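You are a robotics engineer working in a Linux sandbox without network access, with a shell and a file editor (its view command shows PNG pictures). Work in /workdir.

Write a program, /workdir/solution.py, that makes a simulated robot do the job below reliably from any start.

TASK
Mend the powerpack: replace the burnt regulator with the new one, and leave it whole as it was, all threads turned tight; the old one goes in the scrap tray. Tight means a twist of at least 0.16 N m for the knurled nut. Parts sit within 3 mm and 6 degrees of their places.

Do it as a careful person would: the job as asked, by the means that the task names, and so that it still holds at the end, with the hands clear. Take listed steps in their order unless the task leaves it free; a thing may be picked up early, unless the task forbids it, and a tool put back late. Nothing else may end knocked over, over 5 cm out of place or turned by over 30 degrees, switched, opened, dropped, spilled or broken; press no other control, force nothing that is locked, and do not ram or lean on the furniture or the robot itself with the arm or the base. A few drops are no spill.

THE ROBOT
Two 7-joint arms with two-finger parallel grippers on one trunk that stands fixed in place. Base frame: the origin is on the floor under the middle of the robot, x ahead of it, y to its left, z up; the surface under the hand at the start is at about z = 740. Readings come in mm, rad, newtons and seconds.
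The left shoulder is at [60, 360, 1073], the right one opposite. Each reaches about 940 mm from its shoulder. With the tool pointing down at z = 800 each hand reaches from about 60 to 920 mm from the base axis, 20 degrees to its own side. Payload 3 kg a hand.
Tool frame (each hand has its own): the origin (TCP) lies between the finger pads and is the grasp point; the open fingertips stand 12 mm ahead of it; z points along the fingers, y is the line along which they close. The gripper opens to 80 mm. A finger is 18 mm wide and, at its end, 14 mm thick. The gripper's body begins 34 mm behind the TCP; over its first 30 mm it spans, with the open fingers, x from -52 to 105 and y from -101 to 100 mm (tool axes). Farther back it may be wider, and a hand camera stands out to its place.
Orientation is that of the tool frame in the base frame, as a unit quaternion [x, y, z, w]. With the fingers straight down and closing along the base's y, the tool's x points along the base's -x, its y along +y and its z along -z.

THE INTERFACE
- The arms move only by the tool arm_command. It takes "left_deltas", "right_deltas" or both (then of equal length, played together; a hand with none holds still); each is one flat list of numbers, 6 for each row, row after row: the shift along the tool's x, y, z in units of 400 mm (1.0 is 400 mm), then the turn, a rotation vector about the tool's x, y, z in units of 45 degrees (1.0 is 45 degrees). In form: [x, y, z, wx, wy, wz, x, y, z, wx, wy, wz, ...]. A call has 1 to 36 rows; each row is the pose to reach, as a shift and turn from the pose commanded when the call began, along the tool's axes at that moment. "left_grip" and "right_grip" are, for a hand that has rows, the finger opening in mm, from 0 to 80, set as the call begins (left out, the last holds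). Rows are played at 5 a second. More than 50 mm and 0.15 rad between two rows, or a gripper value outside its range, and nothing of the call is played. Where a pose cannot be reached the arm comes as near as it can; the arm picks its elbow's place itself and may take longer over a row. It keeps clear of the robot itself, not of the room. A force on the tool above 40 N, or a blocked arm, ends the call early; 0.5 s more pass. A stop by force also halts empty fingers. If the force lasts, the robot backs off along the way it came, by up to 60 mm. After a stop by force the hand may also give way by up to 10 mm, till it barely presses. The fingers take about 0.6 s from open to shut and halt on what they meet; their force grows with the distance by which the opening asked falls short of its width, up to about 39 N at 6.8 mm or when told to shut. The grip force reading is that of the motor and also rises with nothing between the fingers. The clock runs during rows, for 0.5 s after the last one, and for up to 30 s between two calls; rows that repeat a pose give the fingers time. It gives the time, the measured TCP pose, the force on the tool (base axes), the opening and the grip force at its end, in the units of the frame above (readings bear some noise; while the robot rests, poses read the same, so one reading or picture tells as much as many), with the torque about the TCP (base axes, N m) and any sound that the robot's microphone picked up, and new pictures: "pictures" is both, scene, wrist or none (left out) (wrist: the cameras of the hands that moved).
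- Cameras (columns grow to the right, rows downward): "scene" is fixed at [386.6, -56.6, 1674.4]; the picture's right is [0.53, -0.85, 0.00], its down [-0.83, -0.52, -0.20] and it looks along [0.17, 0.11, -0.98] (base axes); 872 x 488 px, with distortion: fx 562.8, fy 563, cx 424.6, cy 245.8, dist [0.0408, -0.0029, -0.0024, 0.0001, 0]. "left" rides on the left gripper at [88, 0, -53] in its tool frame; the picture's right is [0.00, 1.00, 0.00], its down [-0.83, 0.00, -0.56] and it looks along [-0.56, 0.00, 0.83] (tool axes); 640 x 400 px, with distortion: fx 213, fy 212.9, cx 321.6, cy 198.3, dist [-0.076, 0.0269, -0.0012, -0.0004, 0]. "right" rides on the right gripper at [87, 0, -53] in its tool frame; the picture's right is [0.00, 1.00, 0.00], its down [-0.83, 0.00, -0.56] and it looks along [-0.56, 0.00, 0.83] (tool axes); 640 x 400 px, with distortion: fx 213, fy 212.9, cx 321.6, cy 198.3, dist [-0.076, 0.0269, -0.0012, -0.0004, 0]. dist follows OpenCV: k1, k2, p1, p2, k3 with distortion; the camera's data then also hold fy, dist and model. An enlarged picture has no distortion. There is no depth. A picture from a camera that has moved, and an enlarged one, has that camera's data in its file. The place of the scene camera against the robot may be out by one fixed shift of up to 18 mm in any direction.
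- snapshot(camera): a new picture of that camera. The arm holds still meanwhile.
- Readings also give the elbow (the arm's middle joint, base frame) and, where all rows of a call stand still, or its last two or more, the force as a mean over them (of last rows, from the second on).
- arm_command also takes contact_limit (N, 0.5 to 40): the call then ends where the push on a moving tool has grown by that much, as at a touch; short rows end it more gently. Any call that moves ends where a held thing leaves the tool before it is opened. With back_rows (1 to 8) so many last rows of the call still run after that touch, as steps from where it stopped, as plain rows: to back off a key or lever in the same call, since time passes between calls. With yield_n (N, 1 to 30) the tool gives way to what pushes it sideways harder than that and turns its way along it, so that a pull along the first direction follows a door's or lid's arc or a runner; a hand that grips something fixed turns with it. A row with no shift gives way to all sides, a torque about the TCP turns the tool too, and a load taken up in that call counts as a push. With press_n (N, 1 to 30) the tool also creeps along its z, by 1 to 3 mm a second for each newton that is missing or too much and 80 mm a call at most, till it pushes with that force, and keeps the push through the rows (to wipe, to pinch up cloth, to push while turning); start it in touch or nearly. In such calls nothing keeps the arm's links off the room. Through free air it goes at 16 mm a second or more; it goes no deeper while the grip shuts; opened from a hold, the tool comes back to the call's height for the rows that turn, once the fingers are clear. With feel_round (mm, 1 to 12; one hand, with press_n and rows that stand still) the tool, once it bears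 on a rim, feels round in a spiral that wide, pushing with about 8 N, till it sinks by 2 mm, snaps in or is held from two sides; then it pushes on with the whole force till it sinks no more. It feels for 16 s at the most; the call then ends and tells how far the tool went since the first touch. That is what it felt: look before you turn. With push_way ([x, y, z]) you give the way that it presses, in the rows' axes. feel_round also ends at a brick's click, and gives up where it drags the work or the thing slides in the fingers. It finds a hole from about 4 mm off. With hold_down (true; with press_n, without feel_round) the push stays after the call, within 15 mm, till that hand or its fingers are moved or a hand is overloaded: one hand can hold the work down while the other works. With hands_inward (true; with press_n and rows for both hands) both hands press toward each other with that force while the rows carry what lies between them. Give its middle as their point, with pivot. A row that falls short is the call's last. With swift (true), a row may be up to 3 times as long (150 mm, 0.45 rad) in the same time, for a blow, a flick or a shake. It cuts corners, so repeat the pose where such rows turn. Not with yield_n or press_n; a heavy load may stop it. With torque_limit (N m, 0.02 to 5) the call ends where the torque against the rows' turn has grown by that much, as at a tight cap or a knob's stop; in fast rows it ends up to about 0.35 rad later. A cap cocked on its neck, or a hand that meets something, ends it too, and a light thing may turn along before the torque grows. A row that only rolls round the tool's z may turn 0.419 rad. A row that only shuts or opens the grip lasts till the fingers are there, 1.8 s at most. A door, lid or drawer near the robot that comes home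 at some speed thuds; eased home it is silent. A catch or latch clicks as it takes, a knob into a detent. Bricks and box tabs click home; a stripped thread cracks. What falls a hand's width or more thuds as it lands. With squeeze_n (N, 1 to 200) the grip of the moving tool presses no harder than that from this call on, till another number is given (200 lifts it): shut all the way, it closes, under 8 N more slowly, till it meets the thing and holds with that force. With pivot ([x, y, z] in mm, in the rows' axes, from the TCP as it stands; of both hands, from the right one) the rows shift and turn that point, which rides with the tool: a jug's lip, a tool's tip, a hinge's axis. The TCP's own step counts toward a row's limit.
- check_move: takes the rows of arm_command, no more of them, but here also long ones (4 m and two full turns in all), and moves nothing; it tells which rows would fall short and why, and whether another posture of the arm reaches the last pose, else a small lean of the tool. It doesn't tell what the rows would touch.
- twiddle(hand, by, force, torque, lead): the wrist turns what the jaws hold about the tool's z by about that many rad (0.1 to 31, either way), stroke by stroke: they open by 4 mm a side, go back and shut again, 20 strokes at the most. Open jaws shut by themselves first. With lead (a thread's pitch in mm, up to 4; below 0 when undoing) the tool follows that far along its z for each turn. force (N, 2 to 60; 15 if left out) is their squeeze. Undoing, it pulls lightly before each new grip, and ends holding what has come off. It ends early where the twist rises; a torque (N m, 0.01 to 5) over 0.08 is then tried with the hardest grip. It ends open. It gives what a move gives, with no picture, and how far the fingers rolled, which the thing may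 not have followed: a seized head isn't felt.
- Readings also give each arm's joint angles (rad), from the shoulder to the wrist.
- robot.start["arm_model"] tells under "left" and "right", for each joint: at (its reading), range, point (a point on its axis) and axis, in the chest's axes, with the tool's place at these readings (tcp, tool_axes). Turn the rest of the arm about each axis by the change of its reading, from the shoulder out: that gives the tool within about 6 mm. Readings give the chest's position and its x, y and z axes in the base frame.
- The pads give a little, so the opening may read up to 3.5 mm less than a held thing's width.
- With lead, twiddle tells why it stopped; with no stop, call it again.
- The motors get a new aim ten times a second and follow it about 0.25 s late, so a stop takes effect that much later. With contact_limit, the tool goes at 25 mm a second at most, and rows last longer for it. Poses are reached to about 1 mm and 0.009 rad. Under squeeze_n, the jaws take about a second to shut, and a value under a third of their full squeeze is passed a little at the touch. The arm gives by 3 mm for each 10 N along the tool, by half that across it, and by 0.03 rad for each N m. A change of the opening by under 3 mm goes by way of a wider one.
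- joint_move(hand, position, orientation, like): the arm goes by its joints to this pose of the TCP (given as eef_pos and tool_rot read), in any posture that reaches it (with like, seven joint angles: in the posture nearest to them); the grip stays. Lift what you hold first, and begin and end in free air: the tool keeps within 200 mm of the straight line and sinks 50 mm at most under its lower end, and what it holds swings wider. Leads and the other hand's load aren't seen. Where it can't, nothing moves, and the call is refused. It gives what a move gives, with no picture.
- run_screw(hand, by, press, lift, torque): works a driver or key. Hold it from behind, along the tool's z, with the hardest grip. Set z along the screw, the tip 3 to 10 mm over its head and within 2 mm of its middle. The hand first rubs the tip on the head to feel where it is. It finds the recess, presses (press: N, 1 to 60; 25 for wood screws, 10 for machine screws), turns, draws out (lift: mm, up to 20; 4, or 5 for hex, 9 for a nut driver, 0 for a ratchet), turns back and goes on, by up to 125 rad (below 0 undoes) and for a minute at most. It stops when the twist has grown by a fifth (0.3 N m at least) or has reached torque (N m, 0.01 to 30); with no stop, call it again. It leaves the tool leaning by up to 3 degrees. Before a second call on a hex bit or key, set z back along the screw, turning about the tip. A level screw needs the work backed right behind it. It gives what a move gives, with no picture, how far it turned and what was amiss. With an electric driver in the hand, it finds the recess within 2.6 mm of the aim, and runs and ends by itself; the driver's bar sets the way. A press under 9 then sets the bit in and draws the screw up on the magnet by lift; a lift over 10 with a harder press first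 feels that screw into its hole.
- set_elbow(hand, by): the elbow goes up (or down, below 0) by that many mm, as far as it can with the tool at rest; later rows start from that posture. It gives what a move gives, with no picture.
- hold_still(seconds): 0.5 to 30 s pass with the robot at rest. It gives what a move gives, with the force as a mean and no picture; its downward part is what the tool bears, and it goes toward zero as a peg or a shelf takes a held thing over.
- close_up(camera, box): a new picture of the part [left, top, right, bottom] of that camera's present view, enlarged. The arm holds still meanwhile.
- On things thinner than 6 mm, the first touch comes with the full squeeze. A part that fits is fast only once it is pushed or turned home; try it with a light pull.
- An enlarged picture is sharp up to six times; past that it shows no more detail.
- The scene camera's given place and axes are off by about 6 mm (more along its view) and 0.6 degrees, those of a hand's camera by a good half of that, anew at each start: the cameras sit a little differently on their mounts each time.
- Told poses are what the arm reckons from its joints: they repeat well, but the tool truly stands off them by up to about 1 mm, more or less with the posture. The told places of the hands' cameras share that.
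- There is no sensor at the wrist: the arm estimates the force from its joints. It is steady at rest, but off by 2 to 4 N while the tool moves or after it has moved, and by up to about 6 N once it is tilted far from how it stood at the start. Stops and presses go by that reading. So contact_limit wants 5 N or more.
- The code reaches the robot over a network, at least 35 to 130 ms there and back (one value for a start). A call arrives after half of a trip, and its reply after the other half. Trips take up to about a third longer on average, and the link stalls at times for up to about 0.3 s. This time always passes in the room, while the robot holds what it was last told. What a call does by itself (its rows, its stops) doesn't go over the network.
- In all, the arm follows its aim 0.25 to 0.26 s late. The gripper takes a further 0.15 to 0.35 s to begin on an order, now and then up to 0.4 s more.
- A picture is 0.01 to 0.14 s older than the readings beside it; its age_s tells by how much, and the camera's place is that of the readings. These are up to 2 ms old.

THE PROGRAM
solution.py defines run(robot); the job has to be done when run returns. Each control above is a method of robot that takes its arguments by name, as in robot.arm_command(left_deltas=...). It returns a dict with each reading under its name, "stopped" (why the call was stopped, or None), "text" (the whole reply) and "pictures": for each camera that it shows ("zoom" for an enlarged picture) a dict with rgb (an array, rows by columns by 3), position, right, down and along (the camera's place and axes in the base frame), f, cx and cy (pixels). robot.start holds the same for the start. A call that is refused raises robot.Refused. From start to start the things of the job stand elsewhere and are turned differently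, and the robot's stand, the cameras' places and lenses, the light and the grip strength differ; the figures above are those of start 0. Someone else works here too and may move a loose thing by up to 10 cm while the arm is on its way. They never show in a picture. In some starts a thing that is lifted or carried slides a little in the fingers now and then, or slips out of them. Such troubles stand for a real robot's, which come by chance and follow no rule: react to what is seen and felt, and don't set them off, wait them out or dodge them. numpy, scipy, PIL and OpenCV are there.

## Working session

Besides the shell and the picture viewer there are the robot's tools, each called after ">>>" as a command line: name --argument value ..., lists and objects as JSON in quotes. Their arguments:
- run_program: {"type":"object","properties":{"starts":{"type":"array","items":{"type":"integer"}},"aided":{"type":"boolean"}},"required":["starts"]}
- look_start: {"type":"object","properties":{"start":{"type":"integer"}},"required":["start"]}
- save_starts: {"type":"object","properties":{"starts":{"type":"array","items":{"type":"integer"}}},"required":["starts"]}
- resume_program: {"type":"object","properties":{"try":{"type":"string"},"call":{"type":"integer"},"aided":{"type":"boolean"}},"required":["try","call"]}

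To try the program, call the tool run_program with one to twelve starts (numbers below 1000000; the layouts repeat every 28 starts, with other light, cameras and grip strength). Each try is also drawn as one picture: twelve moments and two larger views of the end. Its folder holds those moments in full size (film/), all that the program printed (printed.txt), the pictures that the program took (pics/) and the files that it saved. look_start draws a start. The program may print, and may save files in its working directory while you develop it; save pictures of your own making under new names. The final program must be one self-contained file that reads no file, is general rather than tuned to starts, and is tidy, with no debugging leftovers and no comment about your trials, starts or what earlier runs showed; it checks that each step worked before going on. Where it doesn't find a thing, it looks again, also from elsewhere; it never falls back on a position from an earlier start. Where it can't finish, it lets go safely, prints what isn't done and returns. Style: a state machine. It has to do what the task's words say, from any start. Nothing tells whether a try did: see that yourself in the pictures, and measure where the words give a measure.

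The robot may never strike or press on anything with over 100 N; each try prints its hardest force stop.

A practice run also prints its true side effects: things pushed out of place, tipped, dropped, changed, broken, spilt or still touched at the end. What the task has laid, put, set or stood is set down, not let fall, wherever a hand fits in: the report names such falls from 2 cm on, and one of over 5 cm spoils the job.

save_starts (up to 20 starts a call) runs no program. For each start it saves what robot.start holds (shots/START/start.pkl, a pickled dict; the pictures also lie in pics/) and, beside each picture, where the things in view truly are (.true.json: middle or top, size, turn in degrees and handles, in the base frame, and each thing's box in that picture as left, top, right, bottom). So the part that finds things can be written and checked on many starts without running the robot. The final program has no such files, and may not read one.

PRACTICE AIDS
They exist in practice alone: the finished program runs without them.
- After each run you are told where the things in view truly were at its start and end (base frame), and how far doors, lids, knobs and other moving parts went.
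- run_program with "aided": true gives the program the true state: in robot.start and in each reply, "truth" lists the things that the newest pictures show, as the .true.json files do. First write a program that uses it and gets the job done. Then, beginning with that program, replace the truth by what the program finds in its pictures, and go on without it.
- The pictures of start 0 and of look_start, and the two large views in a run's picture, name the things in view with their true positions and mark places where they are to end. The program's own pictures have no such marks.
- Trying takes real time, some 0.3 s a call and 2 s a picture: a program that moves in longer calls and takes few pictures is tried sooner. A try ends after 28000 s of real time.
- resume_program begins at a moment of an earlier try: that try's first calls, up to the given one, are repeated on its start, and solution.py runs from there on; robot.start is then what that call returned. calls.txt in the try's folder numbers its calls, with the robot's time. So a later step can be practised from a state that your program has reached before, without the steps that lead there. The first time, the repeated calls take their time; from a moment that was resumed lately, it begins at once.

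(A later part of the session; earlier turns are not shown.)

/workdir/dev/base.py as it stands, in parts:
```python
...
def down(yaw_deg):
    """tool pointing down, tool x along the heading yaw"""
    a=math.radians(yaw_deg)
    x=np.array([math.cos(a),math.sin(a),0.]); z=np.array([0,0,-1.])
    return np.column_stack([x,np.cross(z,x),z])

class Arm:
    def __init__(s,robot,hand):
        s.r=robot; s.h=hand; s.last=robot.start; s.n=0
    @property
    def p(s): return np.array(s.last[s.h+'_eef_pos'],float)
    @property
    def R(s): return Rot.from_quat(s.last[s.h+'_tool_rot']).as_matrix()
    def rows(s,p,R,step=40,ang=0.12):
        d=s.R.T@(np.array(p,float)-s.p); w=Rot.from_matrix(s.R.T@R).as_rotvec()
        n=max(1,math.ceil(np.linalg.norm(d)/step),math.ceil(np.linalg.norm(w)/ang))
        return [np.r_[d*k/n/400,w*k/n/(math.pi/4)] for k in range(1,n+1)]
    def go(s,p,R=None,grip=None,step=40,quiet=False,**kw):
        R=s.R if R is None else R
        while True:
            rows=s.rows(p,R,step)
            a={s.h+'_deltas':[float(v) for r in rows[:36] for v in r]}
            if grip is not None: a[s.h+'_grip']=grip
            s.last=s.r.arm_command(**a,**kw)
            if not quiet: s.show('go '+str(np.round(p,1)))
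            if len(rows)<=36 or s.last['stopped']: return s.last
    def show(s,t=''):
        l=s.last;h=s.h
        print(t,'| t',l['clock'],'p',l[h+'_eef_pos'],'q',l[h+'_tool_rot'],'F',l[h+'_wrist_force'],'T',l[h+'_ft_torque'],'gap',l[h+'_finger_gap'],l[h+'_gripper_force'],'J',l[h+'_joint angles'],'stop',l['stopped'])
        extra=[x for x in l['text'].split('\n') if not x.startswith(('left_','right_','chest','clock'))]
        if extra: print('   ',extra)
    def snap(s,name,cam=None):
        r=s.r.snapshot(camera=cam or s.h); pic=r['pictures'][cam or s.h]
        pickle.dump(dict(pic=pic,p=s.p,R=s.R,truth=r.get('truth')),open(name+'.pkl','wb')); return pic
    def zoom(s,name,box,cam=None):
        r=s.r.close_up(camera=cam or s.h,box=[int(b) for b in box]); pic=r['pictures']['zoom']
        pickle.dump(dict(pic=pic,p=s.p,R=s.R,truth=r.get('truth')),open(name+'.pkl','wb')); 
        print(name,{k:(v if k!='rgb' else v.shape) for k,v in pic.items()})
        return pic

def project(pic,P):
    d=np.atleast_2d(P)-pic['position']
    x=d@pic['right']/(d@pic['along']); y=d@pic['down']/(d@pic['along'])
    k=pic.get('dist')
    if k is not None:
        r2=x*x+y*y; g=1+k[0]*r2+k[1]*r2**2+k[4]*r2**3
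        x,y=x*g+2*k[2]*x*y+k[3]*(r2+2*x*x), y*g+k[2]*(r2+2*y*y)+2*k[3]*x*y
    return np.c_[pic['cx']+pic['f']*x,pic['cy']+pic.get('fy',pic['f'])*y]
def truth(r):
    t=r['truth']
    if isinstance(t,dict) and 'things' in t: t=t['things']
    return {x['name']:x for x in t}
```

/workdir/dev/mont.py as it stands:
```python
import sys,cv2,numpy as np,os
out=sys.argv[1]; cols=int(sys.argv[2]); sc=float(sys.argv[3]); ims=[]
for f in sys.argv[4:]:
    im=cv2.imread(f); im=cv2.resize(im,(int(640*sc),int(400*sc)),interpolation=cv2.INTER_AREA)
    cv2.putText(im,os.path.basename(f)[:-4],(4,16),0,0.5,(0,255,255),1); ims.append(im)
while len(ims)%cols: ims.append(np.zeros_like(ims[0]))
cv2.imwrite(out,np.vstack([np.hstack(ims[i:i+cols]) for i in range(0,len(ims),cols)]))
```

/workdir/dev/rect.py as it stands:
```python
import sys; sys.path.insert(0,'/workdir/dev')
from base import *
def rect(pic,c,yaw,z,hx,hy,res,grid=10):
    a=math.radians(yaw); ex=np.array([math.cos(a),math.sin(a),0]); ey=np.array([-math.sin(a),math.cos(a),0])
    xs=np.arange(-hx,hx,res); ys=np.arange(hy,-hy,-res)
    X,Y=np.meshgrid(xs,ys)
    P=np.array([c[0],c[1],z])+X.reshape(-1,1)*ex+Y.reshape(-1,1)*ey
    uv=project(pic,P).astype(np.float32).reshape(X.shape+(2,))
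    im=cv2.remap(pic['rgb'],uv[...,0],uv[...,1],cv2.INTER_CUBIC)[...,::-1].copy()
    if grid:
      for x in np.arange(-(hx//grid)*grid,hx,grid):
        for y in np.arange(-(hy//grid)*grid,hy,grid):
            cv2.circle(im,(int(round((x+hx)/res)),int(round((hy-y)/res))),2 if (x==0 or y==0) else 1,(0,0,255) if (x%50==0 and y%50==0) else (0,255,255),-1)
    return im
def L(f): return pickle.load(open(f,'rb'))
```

>>> run_program --starts '[1]' --aided true

```text
start 1: the program ran to its end; ended at 13 s after 8 calls; force stops 0; side effects: ps nut is still touched; picture: runs/004_start1/film.png
truly, at the start (base frame, mm): powerpack base middle [638.0, -39.0, 776.0], turned -177.0 degrees; new regulator middle [394.0, 18.0, 748.0], turned -143.0 degrees; powerpack cover middle [638.0, -39.0, 785.0], turned -177.0 degrees; knurled nut middle [652.0, -38.0, 812.0], turned -177.0 degrees; scrap top [503.0, 105.0, 744.0], turned -131.0 degrees; scrap tray middle [503.0, 105.0, 752.0], turned -131.0 degrees
truly, at the end (base frame, mm): powerpack base middle [638.0, -39.0, 776.0], turned -177.0 degrees; new regulator middle [394.0, 18.0, 748.0], turned -143.0 degrees; powerpack cover middle [638.0, -39.0, 785.0], turned -177.0 degrees; knurled nut middle [652.0, -38.0, 813.0], turned 10.0 degrees; scrap top [503.0, 105.0, 744.0], turned -131.0 degrees; scrap tray middle [503.0, 105.0, 752.0], turned -131.0 degrees
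9, -37.9, 834.9] q [-0.025, 1.0, 0.0, 0.0] F [1.3, -0.1, 0.6] T [0.08, 0.29, -0.01] gap 36.5 0.1 J [0.363, 0.693, 0.152, 1.7, -0.14, 0.761, 0.531] stop None
    ["right joints allow a turn about the tool's z of: [2.094, -4.538]"]
go [652.  -38.3 819. ] | t 4.5 p [651.9, -38.8, 818.4] q [-0.03, 1.0, 0.0, -0.001] F [2.5, -0.6, -0.9] T [0.15, 0.13, 0.0] gap 36.5 0.1 J [0.363, 0.719, 0.148, 1.702, -0.147, 0.733, 0.525] stop None
    ["right joints allow a turn about the tool's z of: [2.094, -4.538]"]
az {'position': array([565.8, -43.8, 871.8]), 'right': array([-5.910e-02,  9.982e-01, -3.000e-04]), 'down': array([0.8264, 0.0491, 0.5609]), 'along': array([ 0.5599,  0.0329, -0.8279]), 'f': 736.2, 'cx': 325.4, 'cy': -75.4, 'age_s': 0.032, 'rgb': (397, 640, 3)}
tw | t 12.5 p [651.9, -38.1, 819.6] q [0.996, 0.09, 0.0, 0.0] F [4.9, -6.7, -0.7] T [0.24, 0.25, 0.08] gap 23.5 21.6 J [-0.101, 0.88, 0.702, 1.663, -0.709, 0.869, -2.423] stop the arm was blocked; the commanded pose is now the measured one
    ['the right forearm leant on something, up to 29 N', 'stops so far: 1', 'stopped: the arm was blocked; the commanded pose is now the measured one', 'fingers rolled: -2.897', 'strokes: 2']
{'name': 'knurled nut', 'centre': [652.0, -38.0, 813.0], 'size': [24.0, 24.0, 15.0], 'yaw': 10.0, 'tilt': 0, 'foot_top_z': [805.0, 820.0]}
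clock: 12.5
left_eef_pos: [466.1, 240.0, 1060.0]
left_tool_rot: [0.0, 1.0, 0.0, 0.0]
left_wrist_force: [0.8, -0.6, -0.4]
left_ft_torque: [0.03, 0.0, -0.13]
left_finger_gap: 79.9
left_gripper_force: 0.1
left_joint angles: [0.129, -0.365, 0.152, 2.482, 0.063, 1.021, 0.237]
left_elbow: [21.9, 352.1, 1397.0]
right_eef_pos: [651.9, -38.1, 819.6]
right_tool_rot: [0.996, 0.09, 0.0, 0.0]
right_wrist_force: [4.9, -6.7, -0.7]
right_ft_torque: [0.24, 0.25, 0.08]
right_finger_gap: 23.5
right_gripper_force: 21.6
right_joint angles: [-0.101, 0.88, 0.702, 1.663, -0.709, 0.869, -2.423]
right_elbow: [347.9, -335.9, 1226.1]
the right forearm leant on something, up to 29 N
chest position: [-0.5, 0.4, 1072.9]
chest axes: [[1.0, 0.0, 0.0004], [0.0, 1.0, -0.0005], [-0.0004, 0.0005, 1.0]]
stops so far: 1
stopped: the arm was blocked; the commanded pose is now the measured one
fingers rolled: -2.897
strokes: 2
bz {'position': array([737.5, -23.2, 872.5]), 'right': array([ 1.783e-01, -9.840e-01, -3.000e-04]), 'down': array([-0.8134, -0.1476,  0.5627]), 'along': array([-0.5537, -0.1001, -0.8267]), 'f': 736.2, 'cx': 325.4, 'cy': -75.4, 'age_s': 0.033, 'rgb': (397, 640, 3)}
```

View /workdir/runs/004_start1/film.png

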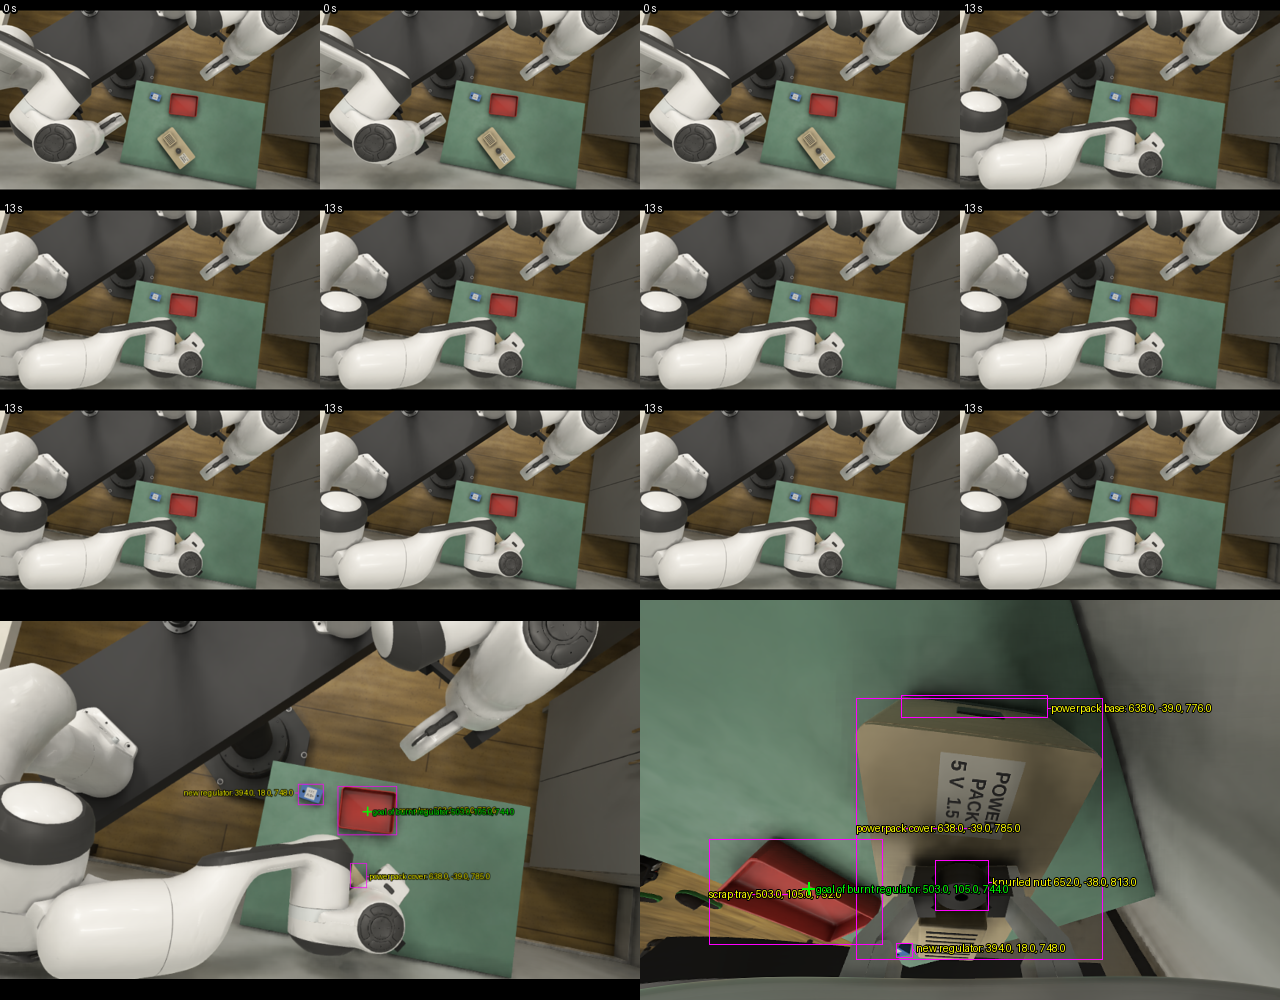

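```bash
cd /workdir; cat > dev/tab.py <<'EOF'
import sys; sys.path.insert(0,'/workdir/dev')
from rect import *
import json
ims=[]
for i in range(28):
    s=L(f'shots/{i}/start.pkl'); pic=s['pictures']['scene']
    t={x['name']:x for x in json.load(open(f'shots/{i}/pics/000_scene.true.json'))['things']}
    c=np.array(t['powerpack base']['centre'][:2])
    res=2.
    im=rect(pic,c,0,740,600,600,res,0)
    hsv=cv2.cvtColor(cv2.GaussianBlur(im,(0,0),1),cv2.COLOR_BGR2HSV)
    m=((hsv[...,0]>45)&(hsv[...,0]<95)&(hsv[...,1]>45)&(hsv[...,2]>20)).astype(np.uint8)
    m=cv2.morphologyEx(m,cv2.MORPH_OPEN,np.ones((3,3)))
    n,lab,st,_=cv2.connectedComponentsWithStats(m); k=1+np.argmax(st[1:,4])
    ys,xs=np.nonzero(lab==k)
    P=np.c_[c[0]-600+xs*res,c[1]+600-ys*res]
    (cx,cy),(w,h),ang=cv2.minAreaRect(P.astype(np.float32))
    if w<h: w,h,ang=h,w,ang-90
    a=math.radians(ang); u=np.array([math.cos(a),math.sin(a)]); nrm=np.array([u[1],-u[0]])
    if nrm[1]>0: nrm=-nrm
    d=(P@nrm).max()
    g=lambda n:np.array(t[n].get('centre',t[n].get('top'))[:2])
    S={'L':np.array([60,360]),'R':np.array([60,-360])}
    print(i,'table c %.0f %.0f size %.0f %.0f ang %.1f wall d %.0f'%(cx,cy,w,h,ang,d),'| to wall: nut %.0f reg %.0f tray %.0f shoulderR %.0f'%(d-g('knurled nut')@nrm,d-g('new regulator')@nrm,d-g('scrap')@nrm,d-S['R']@nrm),
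      '| reach',{k:[int(np.linalg.norm(g(n)-v)) for n in ['knurled nut','new regulator','scrap']] for k,v in S.items()}, 'yaw rel',round(t['powerpack base']['yaw']-ang+180)%360)
EOF
python3 dev/tab.py
```

```text
0 table c 685 21 size 640 405 ang 44.4 wall d 667 | to wall: nut 125 reg 366 tray 309 shoulderR 368 | reach {'L': [791, 520, 624], 'R': [774, 573, 755]} yaw rel 336
1 table c 635 70 size 636 402 ang 45.0 wall d 600 | to wall: nut 112 reg 334 tray 319 shoulderR 303 | reach {'L': [713, 478, 511], 'R': [673, 504, 642]} yaw rel 318
2 table c 744 -32 size 643 404 ang 45.2 wall d 753 | to wall: nut 231 reg 348 tray 231 shoulderR 457 | reach {'L': [761, 619, 833], 'R': [752, 584, 934]} yaw rel 354
3 table c 560 -505 size 641 400 ang 0.4 wall d 708 | to wall: nut 151 reg 216 tray 312 shoulderR 348 | reach {'L': [1030, 891, 886], 'R': [513, 298, 468]} yaw rel 9
4 table c 663 40 size 630 397 ang 45.4 wall d 643 | to wall: nut 112 reg 172 tray 273 shoulderR 347 | reach {'L': [757, 680, 619], 'R': [708, 533, 734]} yaw rel 42
5 table c 745 -19 size 644 404 ang 45.3 wall d 745 | to wall: nut 182 reg 215 tray 222 shoulderR 449 | reach {'L': [795, 740, 833], 'R': [747, 575, 934]} yaw rel 345
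6 table c 748 -34 size 631 398 ang 45.2 wall d 754 | to wall: nut 313 reg 119 tray 232 shoulderR 457 | reach {'L': [678, 846, 833], 'R': [713, 631, 934]} yaw rel 25
7 table c 621 67 size 639 403 ang 45.0 wall d 593 | to wall: nut 203 reg 62 tray 223 shoulderR 296 | reach {'L': [615, 748, 705], 'R': [646, 650, 910]} yaw rel 13
8 table c 634 85 size 642 405 ang 45.4 wall d 594 | to wall: nut 70 reg 261 tray 232 shoulderR 299 | reach {'L': [737, 543, 588], 'R': [627, 504, 653]} yaw rel 5
9 table c 545 -452 size 633 398 ang -0.6 wall d 646 | to wall: nut 182 reg 319 tray 234 shoulderR 286 | reach {'L': [935, 771, 1038], 'R': [447, 343, 687]} yaw rel 320
10 table c 711 -9 size 636 400 ang 45.4 wall d 713 | to wall: nut 216 reg 158 tray 238 shoulderR 418 | reach {'L': [721, 765, 789], 'R': [684, 550, 923]} yaw rel 57
11 table c 737 -31 size 642 400 ang 44.7 wall d 740 | to wall: nut 299 reg 230 tray 224 shoulderR 441 | reach {'L': [678, 781, 833], 'R': [699, 831, 934]} yaw rel 8
12 table c 727 9 size 642 406 ang 43.9 wall d 700 | to wall: nut 207 reg 309 tray 243 shoulderR 399 | reach {'L': [745, 623, 789], 'R': [747, 639, 923]} yaw rel 356
13 table c 676 50 size 645 403 ang 45.1 wall d 646 | to wall: nut 142 reg 317 tray 203 shoulderR 349 | reach {'L': [720, 542, 720], 'R': [634, 556, 825]} yaw rel 40
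14 table c 672 48 size 636 400 ang 44.7 wall d 639 | to wall: nut 158 reg 287 tray 222 shoulderR 341 | reach {'L': [710, 566, 746], 'R': [679, 531, 914]} yaw rel 52
15 table c 709 5 size 632 397 ang 45.0 wall d 697 | to wall: nut 131 reg 257 tray 226 shoulderR 400 | reach {'L': [791, 663, 789], 'R': [710, 648, 923]} yaw rel 345
16 table c 690 -7 size 633 395 ang 44.9 wall d 689 | to wall: nut 71 reg 261 tray 220 shoulderR 391 | reach {'L': [847, 674, 789], 'R': [746, 731, 923]} yaw rel 347
17 table c 705 13 size 640 402 ang 45.8 wall d 697 | to wall: nut 224 reg 190 tray 217 shoulderR 403 | reach {'L': [714, 716, 789], 'R': [753, 599, 923]} yaw rel 320
18 table c 710 10 size 642 403 ang 45.0 wall d 696 | to wall: nut 105 reg 240 tray 257 shoulderR 399 | reach {'L': [804, 667, 697], 'R': [640, 535, 771]} yaw rel 355
19 table c 715 -3 size 629 401 ang 45.6 wall d 714 | to wall: nut 217 reg 93 tray 237 shoulderR 419 | reach {'L': [735, 830, 789], 'R': [745, 637, 923]} yaw rel 31
20 table c 570 20 size 460 402 ang 44.3 wall d 585 | to wall: nut 108 reg 95 tray 257 shoulderR 285 | reach {'L': [714, 706, 565], 'R': [700, 519, 659]} yaw rel 38
21 table c 700 0 size 636 400 ang 45.0 wall d 694 | to wall: nut 163 reg 272 tray 224 shoulderR 397 | reach {'L': [770, 635, 789], 'R': [750, 550, 923]} yaw rel 1
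22 table c 689 -22 size 607 401 ang 45.3 wall d 705 | to wall: nut 216 reg 78 tray 221 shoulderR 409 | reach {'L': [707, 839, 756], 'R': [640, 573, 831]} yaw rel 36
23 table c 703 -14 size 635 402 ang 45.0 wall d 707 | to wall: nut 282 reg 83 tray 237 shoulderR 410 | reach {'L': [671, 840, 789], 'R': [733, 672, 923]} yaw rel 344
24 table c 680 50 size 637 399 ang 44.3 wall d 639 | to wall: nut 103 reg 310 tray 151 shoulderR 340 | reach {'L': [761, 585, 765], 'R': [667, 718, 825]} yaw rel 353
25 table c 635 80 size 637 398 ang 45.2 wall d 593 | to wall: nut 146 reg 200 tray 221 shoulderR 297 | reach {'L': [686, 607, 705], 'R': [724, 464, 910]} yaw rel 33
26 table c 785 -61 size 634 402 ang 45.0 wall d 799 | to wall: nut 252 reg 240 tray 229 shoulderR 502 | reach {'L': [783, 771, 877], 'R': [747, 554, 946]} yaw rel 62
27 table c 716 20 size 618 404 ang 45.0 wall d 694 | to wall: nut 86 reg 310 tray 224 shoulderR 397 | reach {'L': [850, 612, 789], 'R': [795, 652, 923]} yaw rel 344
```

```bash
cd /workdir; cat dev/base.py > solution.py; cat >> solution.py <<'EOF'

def run(robot):
    a=Arm(robot,'left')
    a.go([652,-38.3,880],down(135),grip=36)
    a.go([652,-38.3,835],down(135))
    a.go([652,-38.3,819],down(135),contact_limit=8)
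    z=819
    def cmd(rows,**kw):
        a.last=robot.arm_command(left_deltas=[float(v) for r in rows for v in r],**kw); a.show('c')
    for i in range(14):
        a.go([652,-38.3,z],down(135-45),grip=33,quiet=True)
        cmd([[0]*6],left_grip=0,squeeze_n=25)
        n=5
        cmd([[0,0,-0.33*k/n/400,0,0,-(120/45)*k/6] for k in range(1,7)])
        z+=0.33
        print(truth(robot.snapshot(camera='left')).get('knurled nut'))
        # light pull
        cmd([[0,0,-1.5/400,0,0,0]]*3)
        cmd([[0,0,1.5/400,0,0,0]]*1)
        cmd([[0]*6],left_grip=33)
EOF
```

```text
(no output)
```

>>> run_program --starts '[1]' --aided true

```text
start 1: the program ran to its end; ended at 162 s after 101 calls; force stops 0; side effects: none; picture: runs/005_start1/film.png
truly, at the start (base frame, mm): powerpack base middle [638.0, -39.0, 776.0], turned -177.0 degrees; new regulator middle [394.0, 18.0, 748.0], turned -143.0 degrees; powerpack cover middle [638.0, -39.0, 785.0], turned -177.0 degrees; knurled nut middle [652.0, -38.0, 812.0], turned -177.0 degrees; scrap top [503.0, 105.0, 744.0], turned -131.0 degrees; scrap tray middle [503.0, 105.0, 752.0], turned -131.0 degrees
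truly, at the end (base frame, mm): powerpack base middle [638.0, -39.0, 776.0], turned -177.0 degrees; new regulator middle [394.0, 18.0, 748.0], turned -143.0 degrees; powerpack cover middle [638.0, -39.0, 785.0], turned -177.0 degrees; knurled nut middle [652.0, -38.0, 817.0], turned 74.0 degrees; scrap top [503.0, 105.0, 744.0], turned -131.0 degrees; scrap tray middle [503.0, 105.0, 752.0], turned -131.0 degrees
0.13, -0.12, -0.03] gap 23.0 21.8 J [0.59, 0.813, 0.003, 1.501, 0.0, 0.824, 1.115] stop None
    ["left joints allow a turn about the tool's z of: [5.236, -1.222]"]
{'name': 'knurled nut', 'centre': [652.0, -38.0, 817.0], 'size': [24.0, 24.0, 15.0], 'yaw': -49.0, 'tilt': 0, 'foot_top_z': [809.0, 824.0]}
c | t 148.9 p [651.9, -38.3, 823.8] q [-0.259, 0.966, -0.003, 0.0] F [-0.3, -0.2, -3.0] T [-0.13, -0.15, -0.05] gap 23.0 20.8 J [0.588, 0.813, 0.003, 1.501, 0.0, 0.824, 1.115] stop None
    ["left joints allow a turn about the tool's z of: [5.236, -1.222]"]
c | t 149.7 p [651.9, -38.3, 823.8] q [-0.259, 0.966, -0.003, 0.0] F [-1.1, 0.5, -0.7] T [-0.18, -0.13, -0.06] gap 23.0 21.5 J [0.588, 0.813, 0.003, 1.503, 0.0, 0.822, 1.114] stop None
    ["left joints allow a turn about the tool's z of: [5.236, -1.222]"]
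c | t 150.9 p [651.9, -38.4, 823.9] q [-0.259, 0.966, -0.003, 0.0] F [-0.4, 0.0, -0.7] T [-0.12, -0.15, -0.01] gap 33.1 0.1 J [0.588, 0.813, 0.003, 1.503, 0.0, 0.82, 1.114] stop None
    ["left joints allow a turn about the tool's z of: [5.236, -1.222]"]
c | t 156.9 p [651.8, -38.9, 823.4] q [0.707, 0.707, 0.002, -0.002] F [1.4, 0.3, 0.0] T [-0.21, 0.19, -0.04] gap 22.8 21.6 J [0.297, 0.864, 0.374, 1.478, -0.377, 0.874, -0.773] stop None
    ["left joints allow a turn about the tool's z of: [3.142, -3.316]"]
c | t 158.7 p [652.1, -38.3, 823.9] q [-0.259, 0.966, 0.0, 0.0] F [0.6, -0.4, 0.4] T [-0.01, -0.09, -0.01] gap 22.8 22.4 J [0.599, 0.817, -0.009, 1.496, 0.009, 0.829, 1.112] stop None
    ["left joints allow a turn about the tool's z of: [5.236, -1.222]"]
{'name': 'knurled nut', 'centre': [652.0, -38.0, 817.0], 'size': [24.0, 24.0, 15.0], 'yaw': 73.0, 'tilt': 0, 'foot_top_z': [810.0, 825.0]}
c | t 160.0 p [652.1, -38.3, 823.9] q [-0.259, 0.966, 0.0, -0.001] F [0.7, -0.8, -2.2] T [-0.04, -0.12, 0.0] gap 22.8 21.4 J [0.599, 0.817, -0.007, 1.496, 0.009, 0.829, 1.11] stop None
    ["left joints allow a turn about the tool's z of: [5.236, -1.222]"]
c | t 160.8 p [652.1, -38.3, 823.9] q [-0.259, 0.966, 0.0, -0.001] F [-0.1, -0.1, 0.4] T [-0.02, -0.09, 0.01] gap 22.8 22.2 J [0.599, 0.817, -0.007, 1.496, 0.009, 0.829, 1.11] stop None
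    ["left joints allow a turn about the tool's z of: [5.236, -1.222]"]
c | t 162.0 p [652.1, -38.3, 823.9] q [-0.259, 0.966, 0.0, -0.001] F [0.3, -0.5, 0.4] T [-0.03, -0.09, 0.02] gap 32.9 0.0 J [0.599, 0.817, -0.007, 1.496, 0.009, 0.829, 1.11] stop None
    ["left joints allow a turn about the tool's z of: [5.236, -1.222]"]
```

```bash
cd /workdir; grep -v "joints allow" runs/005_start1/printed.txt | sed 's/J \[.*\] stop/stop/' | cut -c1-170 | head -40; grep "knurled" runs/005_start1/printed.txt | cut -c 24-; tail -3 runs/005_start1/calls.txt
```

```text
go [652.  -38.3 880. ] | t 2.6 p [651.7, -38.1, 879.6] q [0.384, 0.923, 0.0, -0.002] F [-1.3, 0.3, 0.0] T [-0.11, -0.11, -0.06] gap 36.2 0.0 stop None
go [652.  -38.3 835. ] | t 3.6 p [652.4, -38.4, 835.5] q [0.383, 0.924, 0.0, 0.0] F [0.8, -0.4, 1.7] T [-0.01, 0.02, -0.02] gap 36.2 0.0 stop None
go [652.  -38.3 819. ] | t 4.9 p [652.4, -39.0, 819.3] q [0.383, 0.924, 0.0, 0.0] F [1.1, 0.5, 1.3] T [-0.21, 0.13, -0.11] gap 36.2 0.0 stop None
c | t 8.7 p [652.2, -37.4, 818.8] q [0.705, 0.71, 0.002, 0.001] F [1.1, -1.1, 1.0] T [0.05, 0.15, -0.15] gap 23.5 21.6 stop None
c | t 10.5 p [651.3, -38.9, 818.8] q [-0.264, 0.965, -0.001, 0.0] F [0.3, -3.8, 0.0] T [-0.11, 0.04, -0.09] gap 23.5 22.0 stop None
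{'name': 'knurled nut', 'centre': [652.0, -38.0, 813.0], 'size': [24.0, 24.0, 15.0], 'yaw': -57.0, 'tilt': 0, 'foot_top_z': [805.0, 820.0]}
c | t 11.8 p [651.3, -38.9, 818.8] q [-0.263, 0.965, -0.002, 0.0] F [-0.6, -3.2, -1.8] T [-0.21, 0.05, -0.09] gap 23.5 21.5 stop None
c | t 12.7 p [651.3, -38.8, 818.8] q [-0.263, 0.965, -0.002, 0.0] F [-1.3, -2.6, -0.3] T [-0.25, 0.0, -0.11] gap 23.5 21.6 stop None
c | t 13.9 p [652.0, -38.1, 819.0] q [-0.26, 0.966, -0.002, 0.0] F [0.7, 0.4, 0.7] T [-0.21, 0.04, -0.04] gap 33.4 0.0 stop None
c | t 19.7 p [652.0, -38.2, 819.5] q [0.706, 0.708, 0.0, -0.001] F [0.2, 0.2, 0.1] T [-0.13, -0.09, -0.07] gap 23.5 21.4 stop None
c | t 21.5 p [651.6, -38.7, 819.8] q [-0.262, 0.965, 0.002, 0.002] F [-0.3, -2.8, 0.8] T [-0.13, 0.18, -0.13] gap 23.5 21.5 stop None
{'name': 'knurled nut', 'centre': [652.0, -38.0, 813.0], 'size': [24.0, 24.0, 15.0], 'yaw': 63.0, 'tilt': 0, 'foot_top_z': [806.0, 821.0]}
c | t 22.8 p [651.7, -38.7, 819.8] q [-0.261, 0.965, 0.001, 0.002] F [-1.0, -2.6, -0.6] T [-0.16, 0.04, -0.15] gap 23.5 21.6 stop None
c | t 23.6 p [651.7, -38.7, 819.8] q [-0.261, 0.965, 0.001, 0.002] F [-1.3, -2.5, 0.9] T [-0.1, 0.11, -0.1] gap 23.5 21.4 stop None
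c | t 24.8 p [652.2, -37.8, 819.7] q [-0.261, 0.965, 0.001, 0.002] F [0.8, -0.9, 0.4] T [0.04, 0.17, -0.06] gap 33.4 0.0 stop None
c | t 30.8 p [651.9, -38.2, 819.2] q [0.709, 0.705, 0.001, 0.0] F [2.1, -1.8, 0.4] T [-0.05, 0.02, 0.0] gap 23.5 22.1 stop None
c | t 33.4 p [651.7, -38.7, 819.5] q [-0.257, 0.966, 0.0, -0.001] F [1.1, -1.1, -1.7] T [-0.09, 0.16, -0.08] gap 23.5 22.0 stop None
{'name': 'knurled nut', 'centre': [652.0, -38.0, 813.0], 'size': [24.0, 24.0, 15.0], 'yaw': -176.0, 'tilt': 0, 'foot_top_z': [806.0, 821.0]}
c | t 34.7 p [651.7, -38.7, 819.5] q [-0.256, 0.967, 0.0, -0.001] F [1.8, -1.1, -6.7] T [-0.12, 0.13, -0.07] gap 23.5 21.7 stop None
c | t 35.5 p [651.7, -38.7, 819.5] q [-0.256, 0.967, 0.0, -0.001] F [0.9, -0.6, -5.4] T [-0.06, 0.15, -0.06] gap 23.5 21.9 stop None
c | t 38.3 p [651.7, -38.6, 818.4] q [-0.256, 0.967, 0.0, -0.001] F [1.0, -0.3, 0.5] T [0.04, 0.1, -0.03] gap 33.4 0.0 stop None
c | t 44.1 p [651.8, -38.0, 821.9] q [0.705, 0.709, 0.003, 0.0] F [-0.3, -0.1, 1.8] T [0.0, 0.18, -0.11] gap 23.3 22.1 stop None
c | t 46.0 p [651.5, -38.5, 822.2] q [-0.26, 0.965, 0.0, -0.001] F [-0.7, -1.4, 1.1] T [0.0, 0.12, -0.12] gap 23.3 22.2 stop None
{'name': 'knurled nut', 'centre': [652.0, -38.0, 814.0], 'size': [24.0, 24.0, 15.0], 'yaw': -56.0, 'tilt': 0, 'foot_top_z': [806.0, 821.0]}
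c | t 47.3 p [651.5, -38.5, 822.2] q [-0.261, 0.965, 0.0, -0.001] F [-0.2, -3.0, -0.1] T [0.05, 0.01, -0.09] gap 23.3 22.1 stop None
c | t 48.1 p [651.5, -38.5, 822.2] q [-0.261, 0.965, 0.0, -0.001] F [-0.9, -2.6, 0.8] T [0.04, -0.03, -0.11] gap 23.3 21.7 stop None
c | t 49.3 p [651.7, -38.0, 821.9] q [-0.261, 0.965, -0.002, 0.002] F [0.1, -0.1, 0.7] T [-0.04, -0.03, -0.13] gap 33.4 0.1 stop None
c | t 55.6 p [651.8, -38.4, 820.8] q [0.708, 0.706, 0.001, -0.002] F [0.0, 0.0, -0.3] T [-0.19, -0.06, -0.12] gap 23.5 21.8 stop None
c | t 57.5 p [651.7, -38.6, 821.1] q [-0.259, 0.966, 0.0, -0.001] F [-1.9, -0.1, 2.1] T [0.0, -0.13, -0.1] gap 23.5 21.9 stop None
{'name': 'knurled nut', 'centre': [652.0, -38.0, 814.0], 'size': [24.0, 24.0, 15.0], 'yaw': 64.0, 'tilt': 0, 'foot_top_z': [807.0, 822.0]}
c | t 59.0 p [651.7, -38.6, 821.1] q [-0.258, 0.966, 0.001, -0.001] F [0.6, -1.3, -2.0] T [0.06, -0.05, -0.06] gap 23.5 22.0 stop None
c | t 59.8 p [651.7, -38.6, 821.1] q [-0.258, 0.966, 0.001, -0.001] F [-0.3, -0.8, 0.4] T [0.09, -0.03, -0.07] gap 23.5 21.8 stop None
c | t 61.2 p [651.7, -38.6, 821.1] q [-0.258, 0.966, 0.001, -0.001] F [-0.1, -1.0, 0.5] T [0.1, -0.09, -0.07] gap 33.4 0.1 stop None
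c | t 67.0 p [651.9, -38.3, 820.6] q [0.708, 0.706, 0.002, -0.001] F [2.0, -1.4, 0.3] T [0.05, 0.18, -0.05] gap 23.3 22.0 stop None
c | t 68.8 p [651.5, -38.6, 820.6] q [-0.261, 0.965, 0.0, -0.001] F [-1.2, -2.1, -0.2] T [-0.05, 0.08, -0.07] gap 23.3 21.6 stop None
{'name': 'knurled nut', 'centre': [652.0, -38.0, 814.0], 'size': [24.0, 24.0, 15.0], 'yaw': -175.0, 'tilt': 0, 'foot_top_z': [807.0, 822.0]}
c | t 70.2 p [651.5, -38.6, 820.6] q [-0.26, 0.966, -0.002, 0.0] F [0.0, -3.5, -1.9] T [0.02, 0.08, -0.08] gap 23.3 21.9 stop None
c | t 71.0 p [651.6, -38.6, 820.6] q [-0.26, 0.966, -0.001, -0.001] F [-0.5, -3.1, -0.4] T [0.03, 0.07, -0.09] gap 23.3 21.7 stop None
c | t 72.2 p [652.2, -37.9, 820.7] q [-0.26, 0.966, -0.001, -0.001] F [1.0, -1.0, -0.3] T [-0.04, 0.0, -0.08] gap 33.4 0.1 stop None
c | t 78.0 p [651.9, -38.8, 821.5] q [0.709, 0.705, 0.002, -0.003] F [0.6, -0.4, 0.3] T [-0.09, -0.01, -0.02] gap 23.3 21.8 stop None
 'centre': [652.0, -38.0, 813.0], 'size': [24.0, 24.0, 15.0], 'yaw': -57.0, 'tilt': 0, 'foot_top_z': [805.0, 820.0]}
 'centre': [652.0, -38.0, 813.0], 'size': [24.0, 24.0, 15.0], 'yaw': 63.0, 'tilt': 0, 'foot_top_z': [806.0, 821.0]}
 'centre': [652.0, -38.0, 813.0], 'size': [24.0, 24.0, 15.0], 'yaw': -176.0, 'tilt': 0, 'foot_top_z': [806.0, 821.0]}
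 'centre': [652.0, -38.0, 814.0], 'size': [24.0, 24.0, 15.0], 'yaw': -56.0, 'tilt': 0, 'foot_top_z': [806.0, 821.0]}
 'centre': [652.0, -38.0, 814.0], 'size': [24.0, 24.0, 15.0], 'yaw': 64.0, 'tilt': 0, 'foot_top_z': [807.0, 822.0]}
 'centre': [652.0, -38.0, 814.0], 'size': [24.0, 24.0, 15.0], 'yaw': -175.0, 'tilt': 0, 'foot_top_z': [807.0, 822.0]}
 'centre': [652.0, -38.0, 815.0], 'size': [24.0, 24.0, 15.0], 'yaw': -54.0, 'tilt': 0, 'foot_top_z': [807.0, 822.0]}
 'centre': [652.0, -38.0, 815.0], 'size': [24.0, 24.0, 15.0], 'yaw': 66.0, 'tilt': 0, 'foot_top_z': [808.0, 823.0]}
 'centre': [652.0, -38.0, 815.0], 'size': [24.0, 24.0, 15.0], 'yaw': -173.0, 'tilt': 0, 'foot_top_z': [808.0, 823.0]}
 'centre': [652.0, -38.0, 816.0], 'size': [24.0, 24.0, 15.0], 'yaw': -52.0, 'tilt': 0, 'foot_top_z': [808.0, 823.0]}
 'centre': [652.0, -38.0, 816.0], 'size': [24.0, 24.0, 15.0], 'yaw': 69.0, 'tilt': 0, 'foot_top_z': [809.0, 824.0]}
 'centre': [652.0, -38.0, 816.0], 'size': [24.0, 24.0, 15.0], 'yaw': -170.0, 'tilt': 0, 'foot_top_z': [809.0, 824.0]}
 'centre': [652.0, -38.0, 817.0], 'size': [24.0, 24.0, 15.0], 'yaw': -49.0, 'tilt': 0, 'foot_top_z': [809.0, 824.0]}
 'centre': [652.0, -38.0, 817.0], 'size': [24.0, 24.0, 15.0], 'yaw': 73.0, 'tilt': 0, 'foot_top_z': [810.0, 825.0]}
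99 160.0 s arm_command
100 160.8 s arm_command
101 162.0 s arm_command
```

```bash
cd /workdir; python3 - <<'EOF'
s=open('dev/base.py').read()
old=s[s.index('class Arm:'):s.index('    def show(')]
new='''class Arm:
    def __init__(s,robot,hand):
        s.r=robot; s.h=hand; s.last=robot.start; s.sync()
    def sync(s): s.cp=s.p.copy(); s.cR=s.R.copy()
    @property
    def p(s): return np.array(s.last[s.h+'_eef_pos'],float)
    @property
    def R(s): return Rot.from_quat(s.last[s.h+'_tool_rot']).as_matrix()
    @property
    def F(s): return np.array(s.last[s.h+'_wrist_force'],float)
    @property
    def gap(s): return s.last[s.h+'_finger_gap']
    def go(s,p=None,R=None,grip=None,step=40,ang=0.12,hold=0,quiet=False,**kw):
        R=s.cR if R is None else R
        p=s.cp if p is None else np.array(p,float)
        d=s.cR.T@(p-s.cp); w=Rot.from_matrix(s.cR.T@R).as_rotvec()
        n=max(1,math.ceil(np.linalg.norm(d)/step),math.ceil(np.linalg.norm(w)/ang))
        rows=[np.r_[d*k/n/400,w*k/n/(math.pi/4)] for k in range(1,n+1)]
        rows+=[rows[-1]]*hold
        a={s.h+'_deltas':[float(v) for r in rows for v in r]}
        if grip is not None: a[s.h+'_grip']=grip
        s.last=s.r.arm_command(**a,**kw)
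        if s.last['stopped'] or 'press_n' in kw or 'yield_n' in kw: s.sync()
        else: s.cp,s.cR=p.copy(),R.copy()
        if not quiet: s.show('go '+str(np.round(p,1)))
        return s.last
    def up(s,dz,**kw): return s.go(s.cp+[0,0,dz],**kw)
'''
s=s.replace(old,new).replace("('left_','right_','chest','clock')","('left_','right_','chest','clock','left joints','right joints')")
open('dev/base.py','w').write(s)
EOF
cat dev/base.py > solution.py; cat >> solution.py <<'EOF'

def run(robot):
    a=Arm(robot,'left')
    z=823.7
    for i in range(12):
        a.go([652,-38.3,z],down(135-45),grip=33,quiet=True,ang=0.15)
        a.go(grip=0,squeeze_n=25,quiet=True)
        z+=0.33
        a.go([652,-38.3,z],down(210),ang=0.15)
        z0=a.p[2]
        a.up(2,hold=2)
        print(i,'rise',a.p[2]-z0,truth(robot.snapshot(camera='left')).get('knurled nut'))
        if a.p[2]-z0>1.3: break
        a.up(-2,quiet=True)
        a.go(grip=33,quiet=True)
    a.up(30)
    a.snap('a'); a.zoom('az',[220,200,420,330])
    print(truth(robot.snapshot(camera='left')).get('knurled nut'))
    a.go([740,120,860],down(135))
    a.go([740,120,765],down(135))
    a.go([740,120,745],contact_limit=6)
    a.go(grip=40)
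    a.up(120)
    a.go([640,-20,900],down(135))
    pic=a.snap('b'); u,v=project(pic,[652,-38,808])[0]
    a.zoom('bz',[u-50,v-30,u+50,v+30])
EOF
```

```text
(no output)
```

>>> resume_program --try "runs/005_start1" --call 101 --aided true

```text
start 1: the program ran to its end; ended at 221 s after 38 calls; force stops 0; side effects: none; picture: runs/006_start1/film.png
truly, at the start (base frame, mm): powerpack base middle [638.0, -39.0, 776.0], turned -177.0 degrees; new regulator middle [394.0, 18.0, 748.0], turned -143.0 degrees; powerpack cover middle [638.0, -39.0, 785.0], turned -177.0 degrees; knurled nut middle [652.0, -38.0, 812.0], turned -177.0 degrees; scrap top [503.0, 105.0, 744.0], turned -131.0 degrees; scrap tray middle [503.0, 105.0, 752.0], turned -131.0 degrees
truly, at the end (base frame, mm): powerpack base middle [637.0, -39.0, 776.0], turned -177.0 degrees; new regulator middle [394.0, 18.0, 748.0], turned -143.0 degrees; powerpack cover middle [638.0, -39.0, 785.0], turned -177.0 degrees; knurled nut middle [739.0, 121.0, 747.0], turned 120.0 degrees; scrap top [503.0, 105.0, 744.0], turned -131.0 degrees; scrap tray middle [503.0, 105.0, 752.0], turned -131.0 degrees
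0.0], 'size': [24.0, 24.0, 15.0], 'yaw': -165.0, 'tilt': 0, 'foot_top_z': [813.0, 828.0]}
go [652.  -38.3 857. ] | t 210.8 p [651.2, -38.6, 856.6] q [-0.26, 0.965, 0.003, 0.0] F [-0.1, -1.1, 0.1] T [-0.04, -0.12, 0.03] gap 22.8 22.4 J [0.6, 0.759, -0.009, 1.503, 0.002, 0.883, 1.119] stop None
az {'position': array([576.3, -82.5, 909.2]), 'right': array([-0.5016,  0.865 ,  0.0056]), 'down': array([0.7162, 0.4117, 0.5636]), 'along': array([ 0.4852,  0.2868, -0.8261]), 'f': 622.8, 'cx': 324.6, 'cy': -5.1, 'age_s': 0.036, 'rgb': (397, 640, 3)}
{'name': 'knurled nut', 'centre': [651.0, -39.0, 850.0], 'size': [24.0, 24.0, 15.0], 'yaw': -165.0, 'tilt': 0, 'foot_top_z': [843.0, 858.0]}
go [740. 120. 860.] | t 213.9 p [739.6, 119.9, 860.9] q [0.381, 0.925, 0.002, -0.001] F [0.1, -0.9, 0.5] T [-0.09, -0.08, -0.07] gap 22.8 21.8 J [0.185, 0.789, 0.197, 1.457, -0.182, 0.916, -0.344] stop None
go [740. 120. 765.] | t 215.3 p [739.4, 120.2, 765.4] q [0.38, 0.925, 0.002, -0.001] F [0.2, -1.4, -0.2] T [-0.05, 0.01, 0.01] gap 22.8 21.5 J [0.206, 0.962, 0.171, 1.412, -0.206, 0.787, -0.33] stop None
go [740. 120. 745.] | t 216.8 p [739.4, 120.4, 754.0] q [0.38, 0.925, 0.002, -0.001] F [-0.8, -1.2, 0.5] T [-0.05, -0.13, 0.03] gap 22.8 21.7 J [0.208, 0.986, 0.168, 1.4, -0.208, 0.775, -0.33] stop stopped in row 1 (left hand): the force on the tool changed by as much as was asked; the commanded pose now lies on the row's line, as far along as the tool got
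    ["stopped in row 1 (left hand): the force on the tool changed by as much as was asked; the commanded pose now lies on the row's line, as far along as the tool got"]
go [739.4 120.4 754. ] | t 218.0 p [739.4, 120.4, 754.0] q [0.38, 0.925, 0.002, -0.001] F [-0.9, -1.1, 0.5] T [-0.05, -0.12, 0.03] gap 39.8 0.1 J [0.208, 0.986, 0.168, 1.4, -0.208, 0.775, -0.33] stop None
go [739.4 120.4 874. ] | t 219.4 p [739.3, 120.7, 873.0] q [0.38, 0.925, 0.002, -0.001] F [1.1, -0.4, 0.5] T [-0.09, -0.05, -0.08] gap 39.8 0.2 J [0.185, 0.766, 0.197, 1.463, -0.176, 0.932, -0.346] stop None
go [640. -20. 900.] | t 221.0 p [639.6, -19.3, 900.0] q [0.384, 0.924, 0.002, 0.0] F [0.3, -1.2, -1.5] T [-0.13, -0.02, -0.01] gap 39.8 0.1 J [0.377, 0.644, 0.244, 1.607, -0.188, 0.915, -0.098] stop None
bz {'position': array([578.4,  41.4, 952.8]), 'right': array([ 0.7105,  0.7037, -0.0014]), 'down': array([ 0.5826, -0.587 ,  0.5622]), 'along': array([ 0.3948, -0.4003, -0.827 ]), 'f': 1353.1, 'cx': 356.0, 'cy': 135.7, 'age_s': 0.048, 'rgb': (397, 640, 3)}
```

```bash
cd /workdir; grep -v "joints allow" runs/006_start1/printed.txt | sed 's/J \[.*\] stop/stop/' | cut -c1-190 | head -22; tail -3 runs/006_start1/calls.txt; cd runs/006_start1/pics; ls | grep png; python3 /workdir/dev/mont.py /workdir/view/m.png 2 1 $(ls *.png | tail -5)
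```

```text
go [652.  -38.3 824. ] | t 170.8 p [651.4, -38.4, 823.8] q [-0.261, 0.965, 0.002, 0.0] F [0.2, -1.1, 0.2] T [-0.08, 0.05, -0.03] gap 22.8 22.5 stop None
go [652.  -38.3 826. ] | t 172.1 p [651.4, -38.4, 823.8] q [-0.26, 0.966, 0.002, 0.001] F [1.3, -1.6, -5.7] T [-0.07, -0.02, 0.0] gap 22.8 22.2 stop None
0 rise 0.0 {'name': 'knurled nut', 'centre': [651.0, -38.0, 817.0], 'size': [24.0, 24.0, 15.0], 'yaw': -166.0, 'tilt': 0, 'foot_top_z': [810.0, 825.0]}
go [652.  -38.3 824.4] | t 183.5 p [652.0, -38.2, 824.0] q [-0.26, 0.966, 0.002, 0.0] F [2.7, 1.3, 0.4] T [-0.1, -0.03, -0.01] gap 22.8 22.2 stop None
go [652.  -38.3 826.4] | t 184.7 p [652.0, -38.1, 824.0] q [-0.26, 0.966, 0.002, 0.0] F [4.4, -0.1, -3.4] T [-0.09, -0.07, -0.01] gap 22.8 22.1 stop None
1 rise 0.0 {'name': 'knurled nut', 'centre': [651.0, -38.0, 818.0], 'size': [24.0, 24.0, 15.0], 'yaw': -45.0, 'tilt': 0, 'foot_top_z': [810.0, 825.0]}
go [652.  -38.3 824.7] | t 196.0 p [651.1, -38.7, 824.6] q [-0.26, 0.966, 0.001, 0.0] F [-0.1, -0.1, 0.0] T [-0.13, -0.23, 0.02] gap 22.8 21.9 stop None
go [652.  -38.3 826.7] | t 197.2 p [651.1, -38.6, 824.6] q [-0.259, 0.966, 0.001, -0.001] F [0.8, -0.8, -4.7] T [-0.13, -0.21, 0.02] gap 22.8 21.8 stop None
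2 rise 0.0 {'name': 'knurled nut', 'centre': [651.0, -38.0, 818.0], 'size': [24.0, 24.0, 15.0], 'yaw': 75.0, 'tilt': 0, 'foot_top_z': [811.0, 826.0]}
go [652.  -38.3 825. ] | t 208.5 p [651.2, -38.7, 825.1] q [-0.261, 0.965, 0.003, 0.0] F [0.6, 0.3, -0.6] T [-0.08, -0.01, 0.01] gap 22.8 21.9 stop None
go [652.  -38.3 827. ] | t 209.7 p [651.3, -38.9, 827.0] q [-0.26, 0.966, 0.003, 0.0] F [-0.3, -0.2, -1.0] T [-0.09, -0.11, -0.09] gap 22.8 22.4 stop None
3 rise 1.8999999999999773 {'name': 'knurled nut', 'centre': [651.0, -39.0, 820.0], 'size': [24.0, 24.0, 15.0], 'yaw': -165.0, 'tilt': 0, 'foot_top_z': [813.0, 828.0]}
go [652.  -38.3 857. ] | t 210.8 p [651.2, -38.6, 856.6] q [-0.26, 0.965, 0.003, 0.0] F [-0.1, -1.1, 0.1] T [-0.04, -0.12, 0.03] gap 22.8 22.4 stop None
az {'position': array([576.3, -82.5, 909.2]), 'right': array([-0.5016,  0.865 ,  0.0056]), 'down': array([0.7162, 0.4117, 0.5636]), 'along': array([ 0.4852,  0.2868, -0.8261]), 'f': 622.8, '
{'name': 'knurled nut', 'centre': [651.0, -39.0, 850.0], 'size': [24.0, 24.0, 15.0], 'yaw': -165.0, 'tilt': 0, 'foot_top_z': [843.0, 858.0]}
go [740. 120. 860.] | t 213.9 p [739.6, 119.9, 860.9] q [0.381, 0.925, 0.002, -0.001] F [0.1, -0.9, 0.5] T [-0.09, -0.08, -0.07] gap 22.8 21.8 stop None
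go [740. 120. 765.] | t 215.3 p [739.4, 120.2, 765.4] q [0.38, 0.925, 0.002, -0.001] F [0.2, -1.4, -0.2] T [-0.05, 0.01, 0.01] gap 22.8 21.5 stop None
go [740. 120. 745.] | t 216.8 p [739.4, 120.4, 754.0] q [0.38, 0.925, 0.002, -0.001] F [-0.8, -1.2, 0.5] T [-0.05, -0.13, 0.03] gap 22.8 21.7 stop stopped in row 1 (left hand): the force on 
    ["stopped in row 1 (left hand): the force on the tool changed by as much as was asked; the commanded pose now lies on the row's line, as far along as the tool got"]
go [739.4 120.4 754. ] | t 218.0 p [739.4, 120.4, 754.0] q [0.38, 0.925, 0.002, -0.001] F [-0.9, -1.1, 0.5] T [-0.05, -0.12, 0.03] gap 39.8 0.1 stop None
go [739.4 120.4 874. ] | t 219.4 p [739.3, 120.7, 873.0] q [0.38, 0.925, 0.002, -0.001] F [1.1, -0.4, 0.5] T [-0.09, -0.05, -0.08] gap 39.8 0.2 stop None
go [640. -20. 900.] | t 221.0 p [639.6, -19.3, 900.0] q [0.384, 0.924, 0.002, 0.0] F [0.3, -1.2, -1.5] T [-0.13, -0.02, -0.01] gap 39.8 0.1 stop None
137 221.0 s arm_command
138 221.1 s snapshot
139 221.2 s close_up
132_left.png
141_left.png
149_left.png
157_left.png
159_left.png
160_zoom.png
161_left.png
169_left.png
170_zoom.png
```

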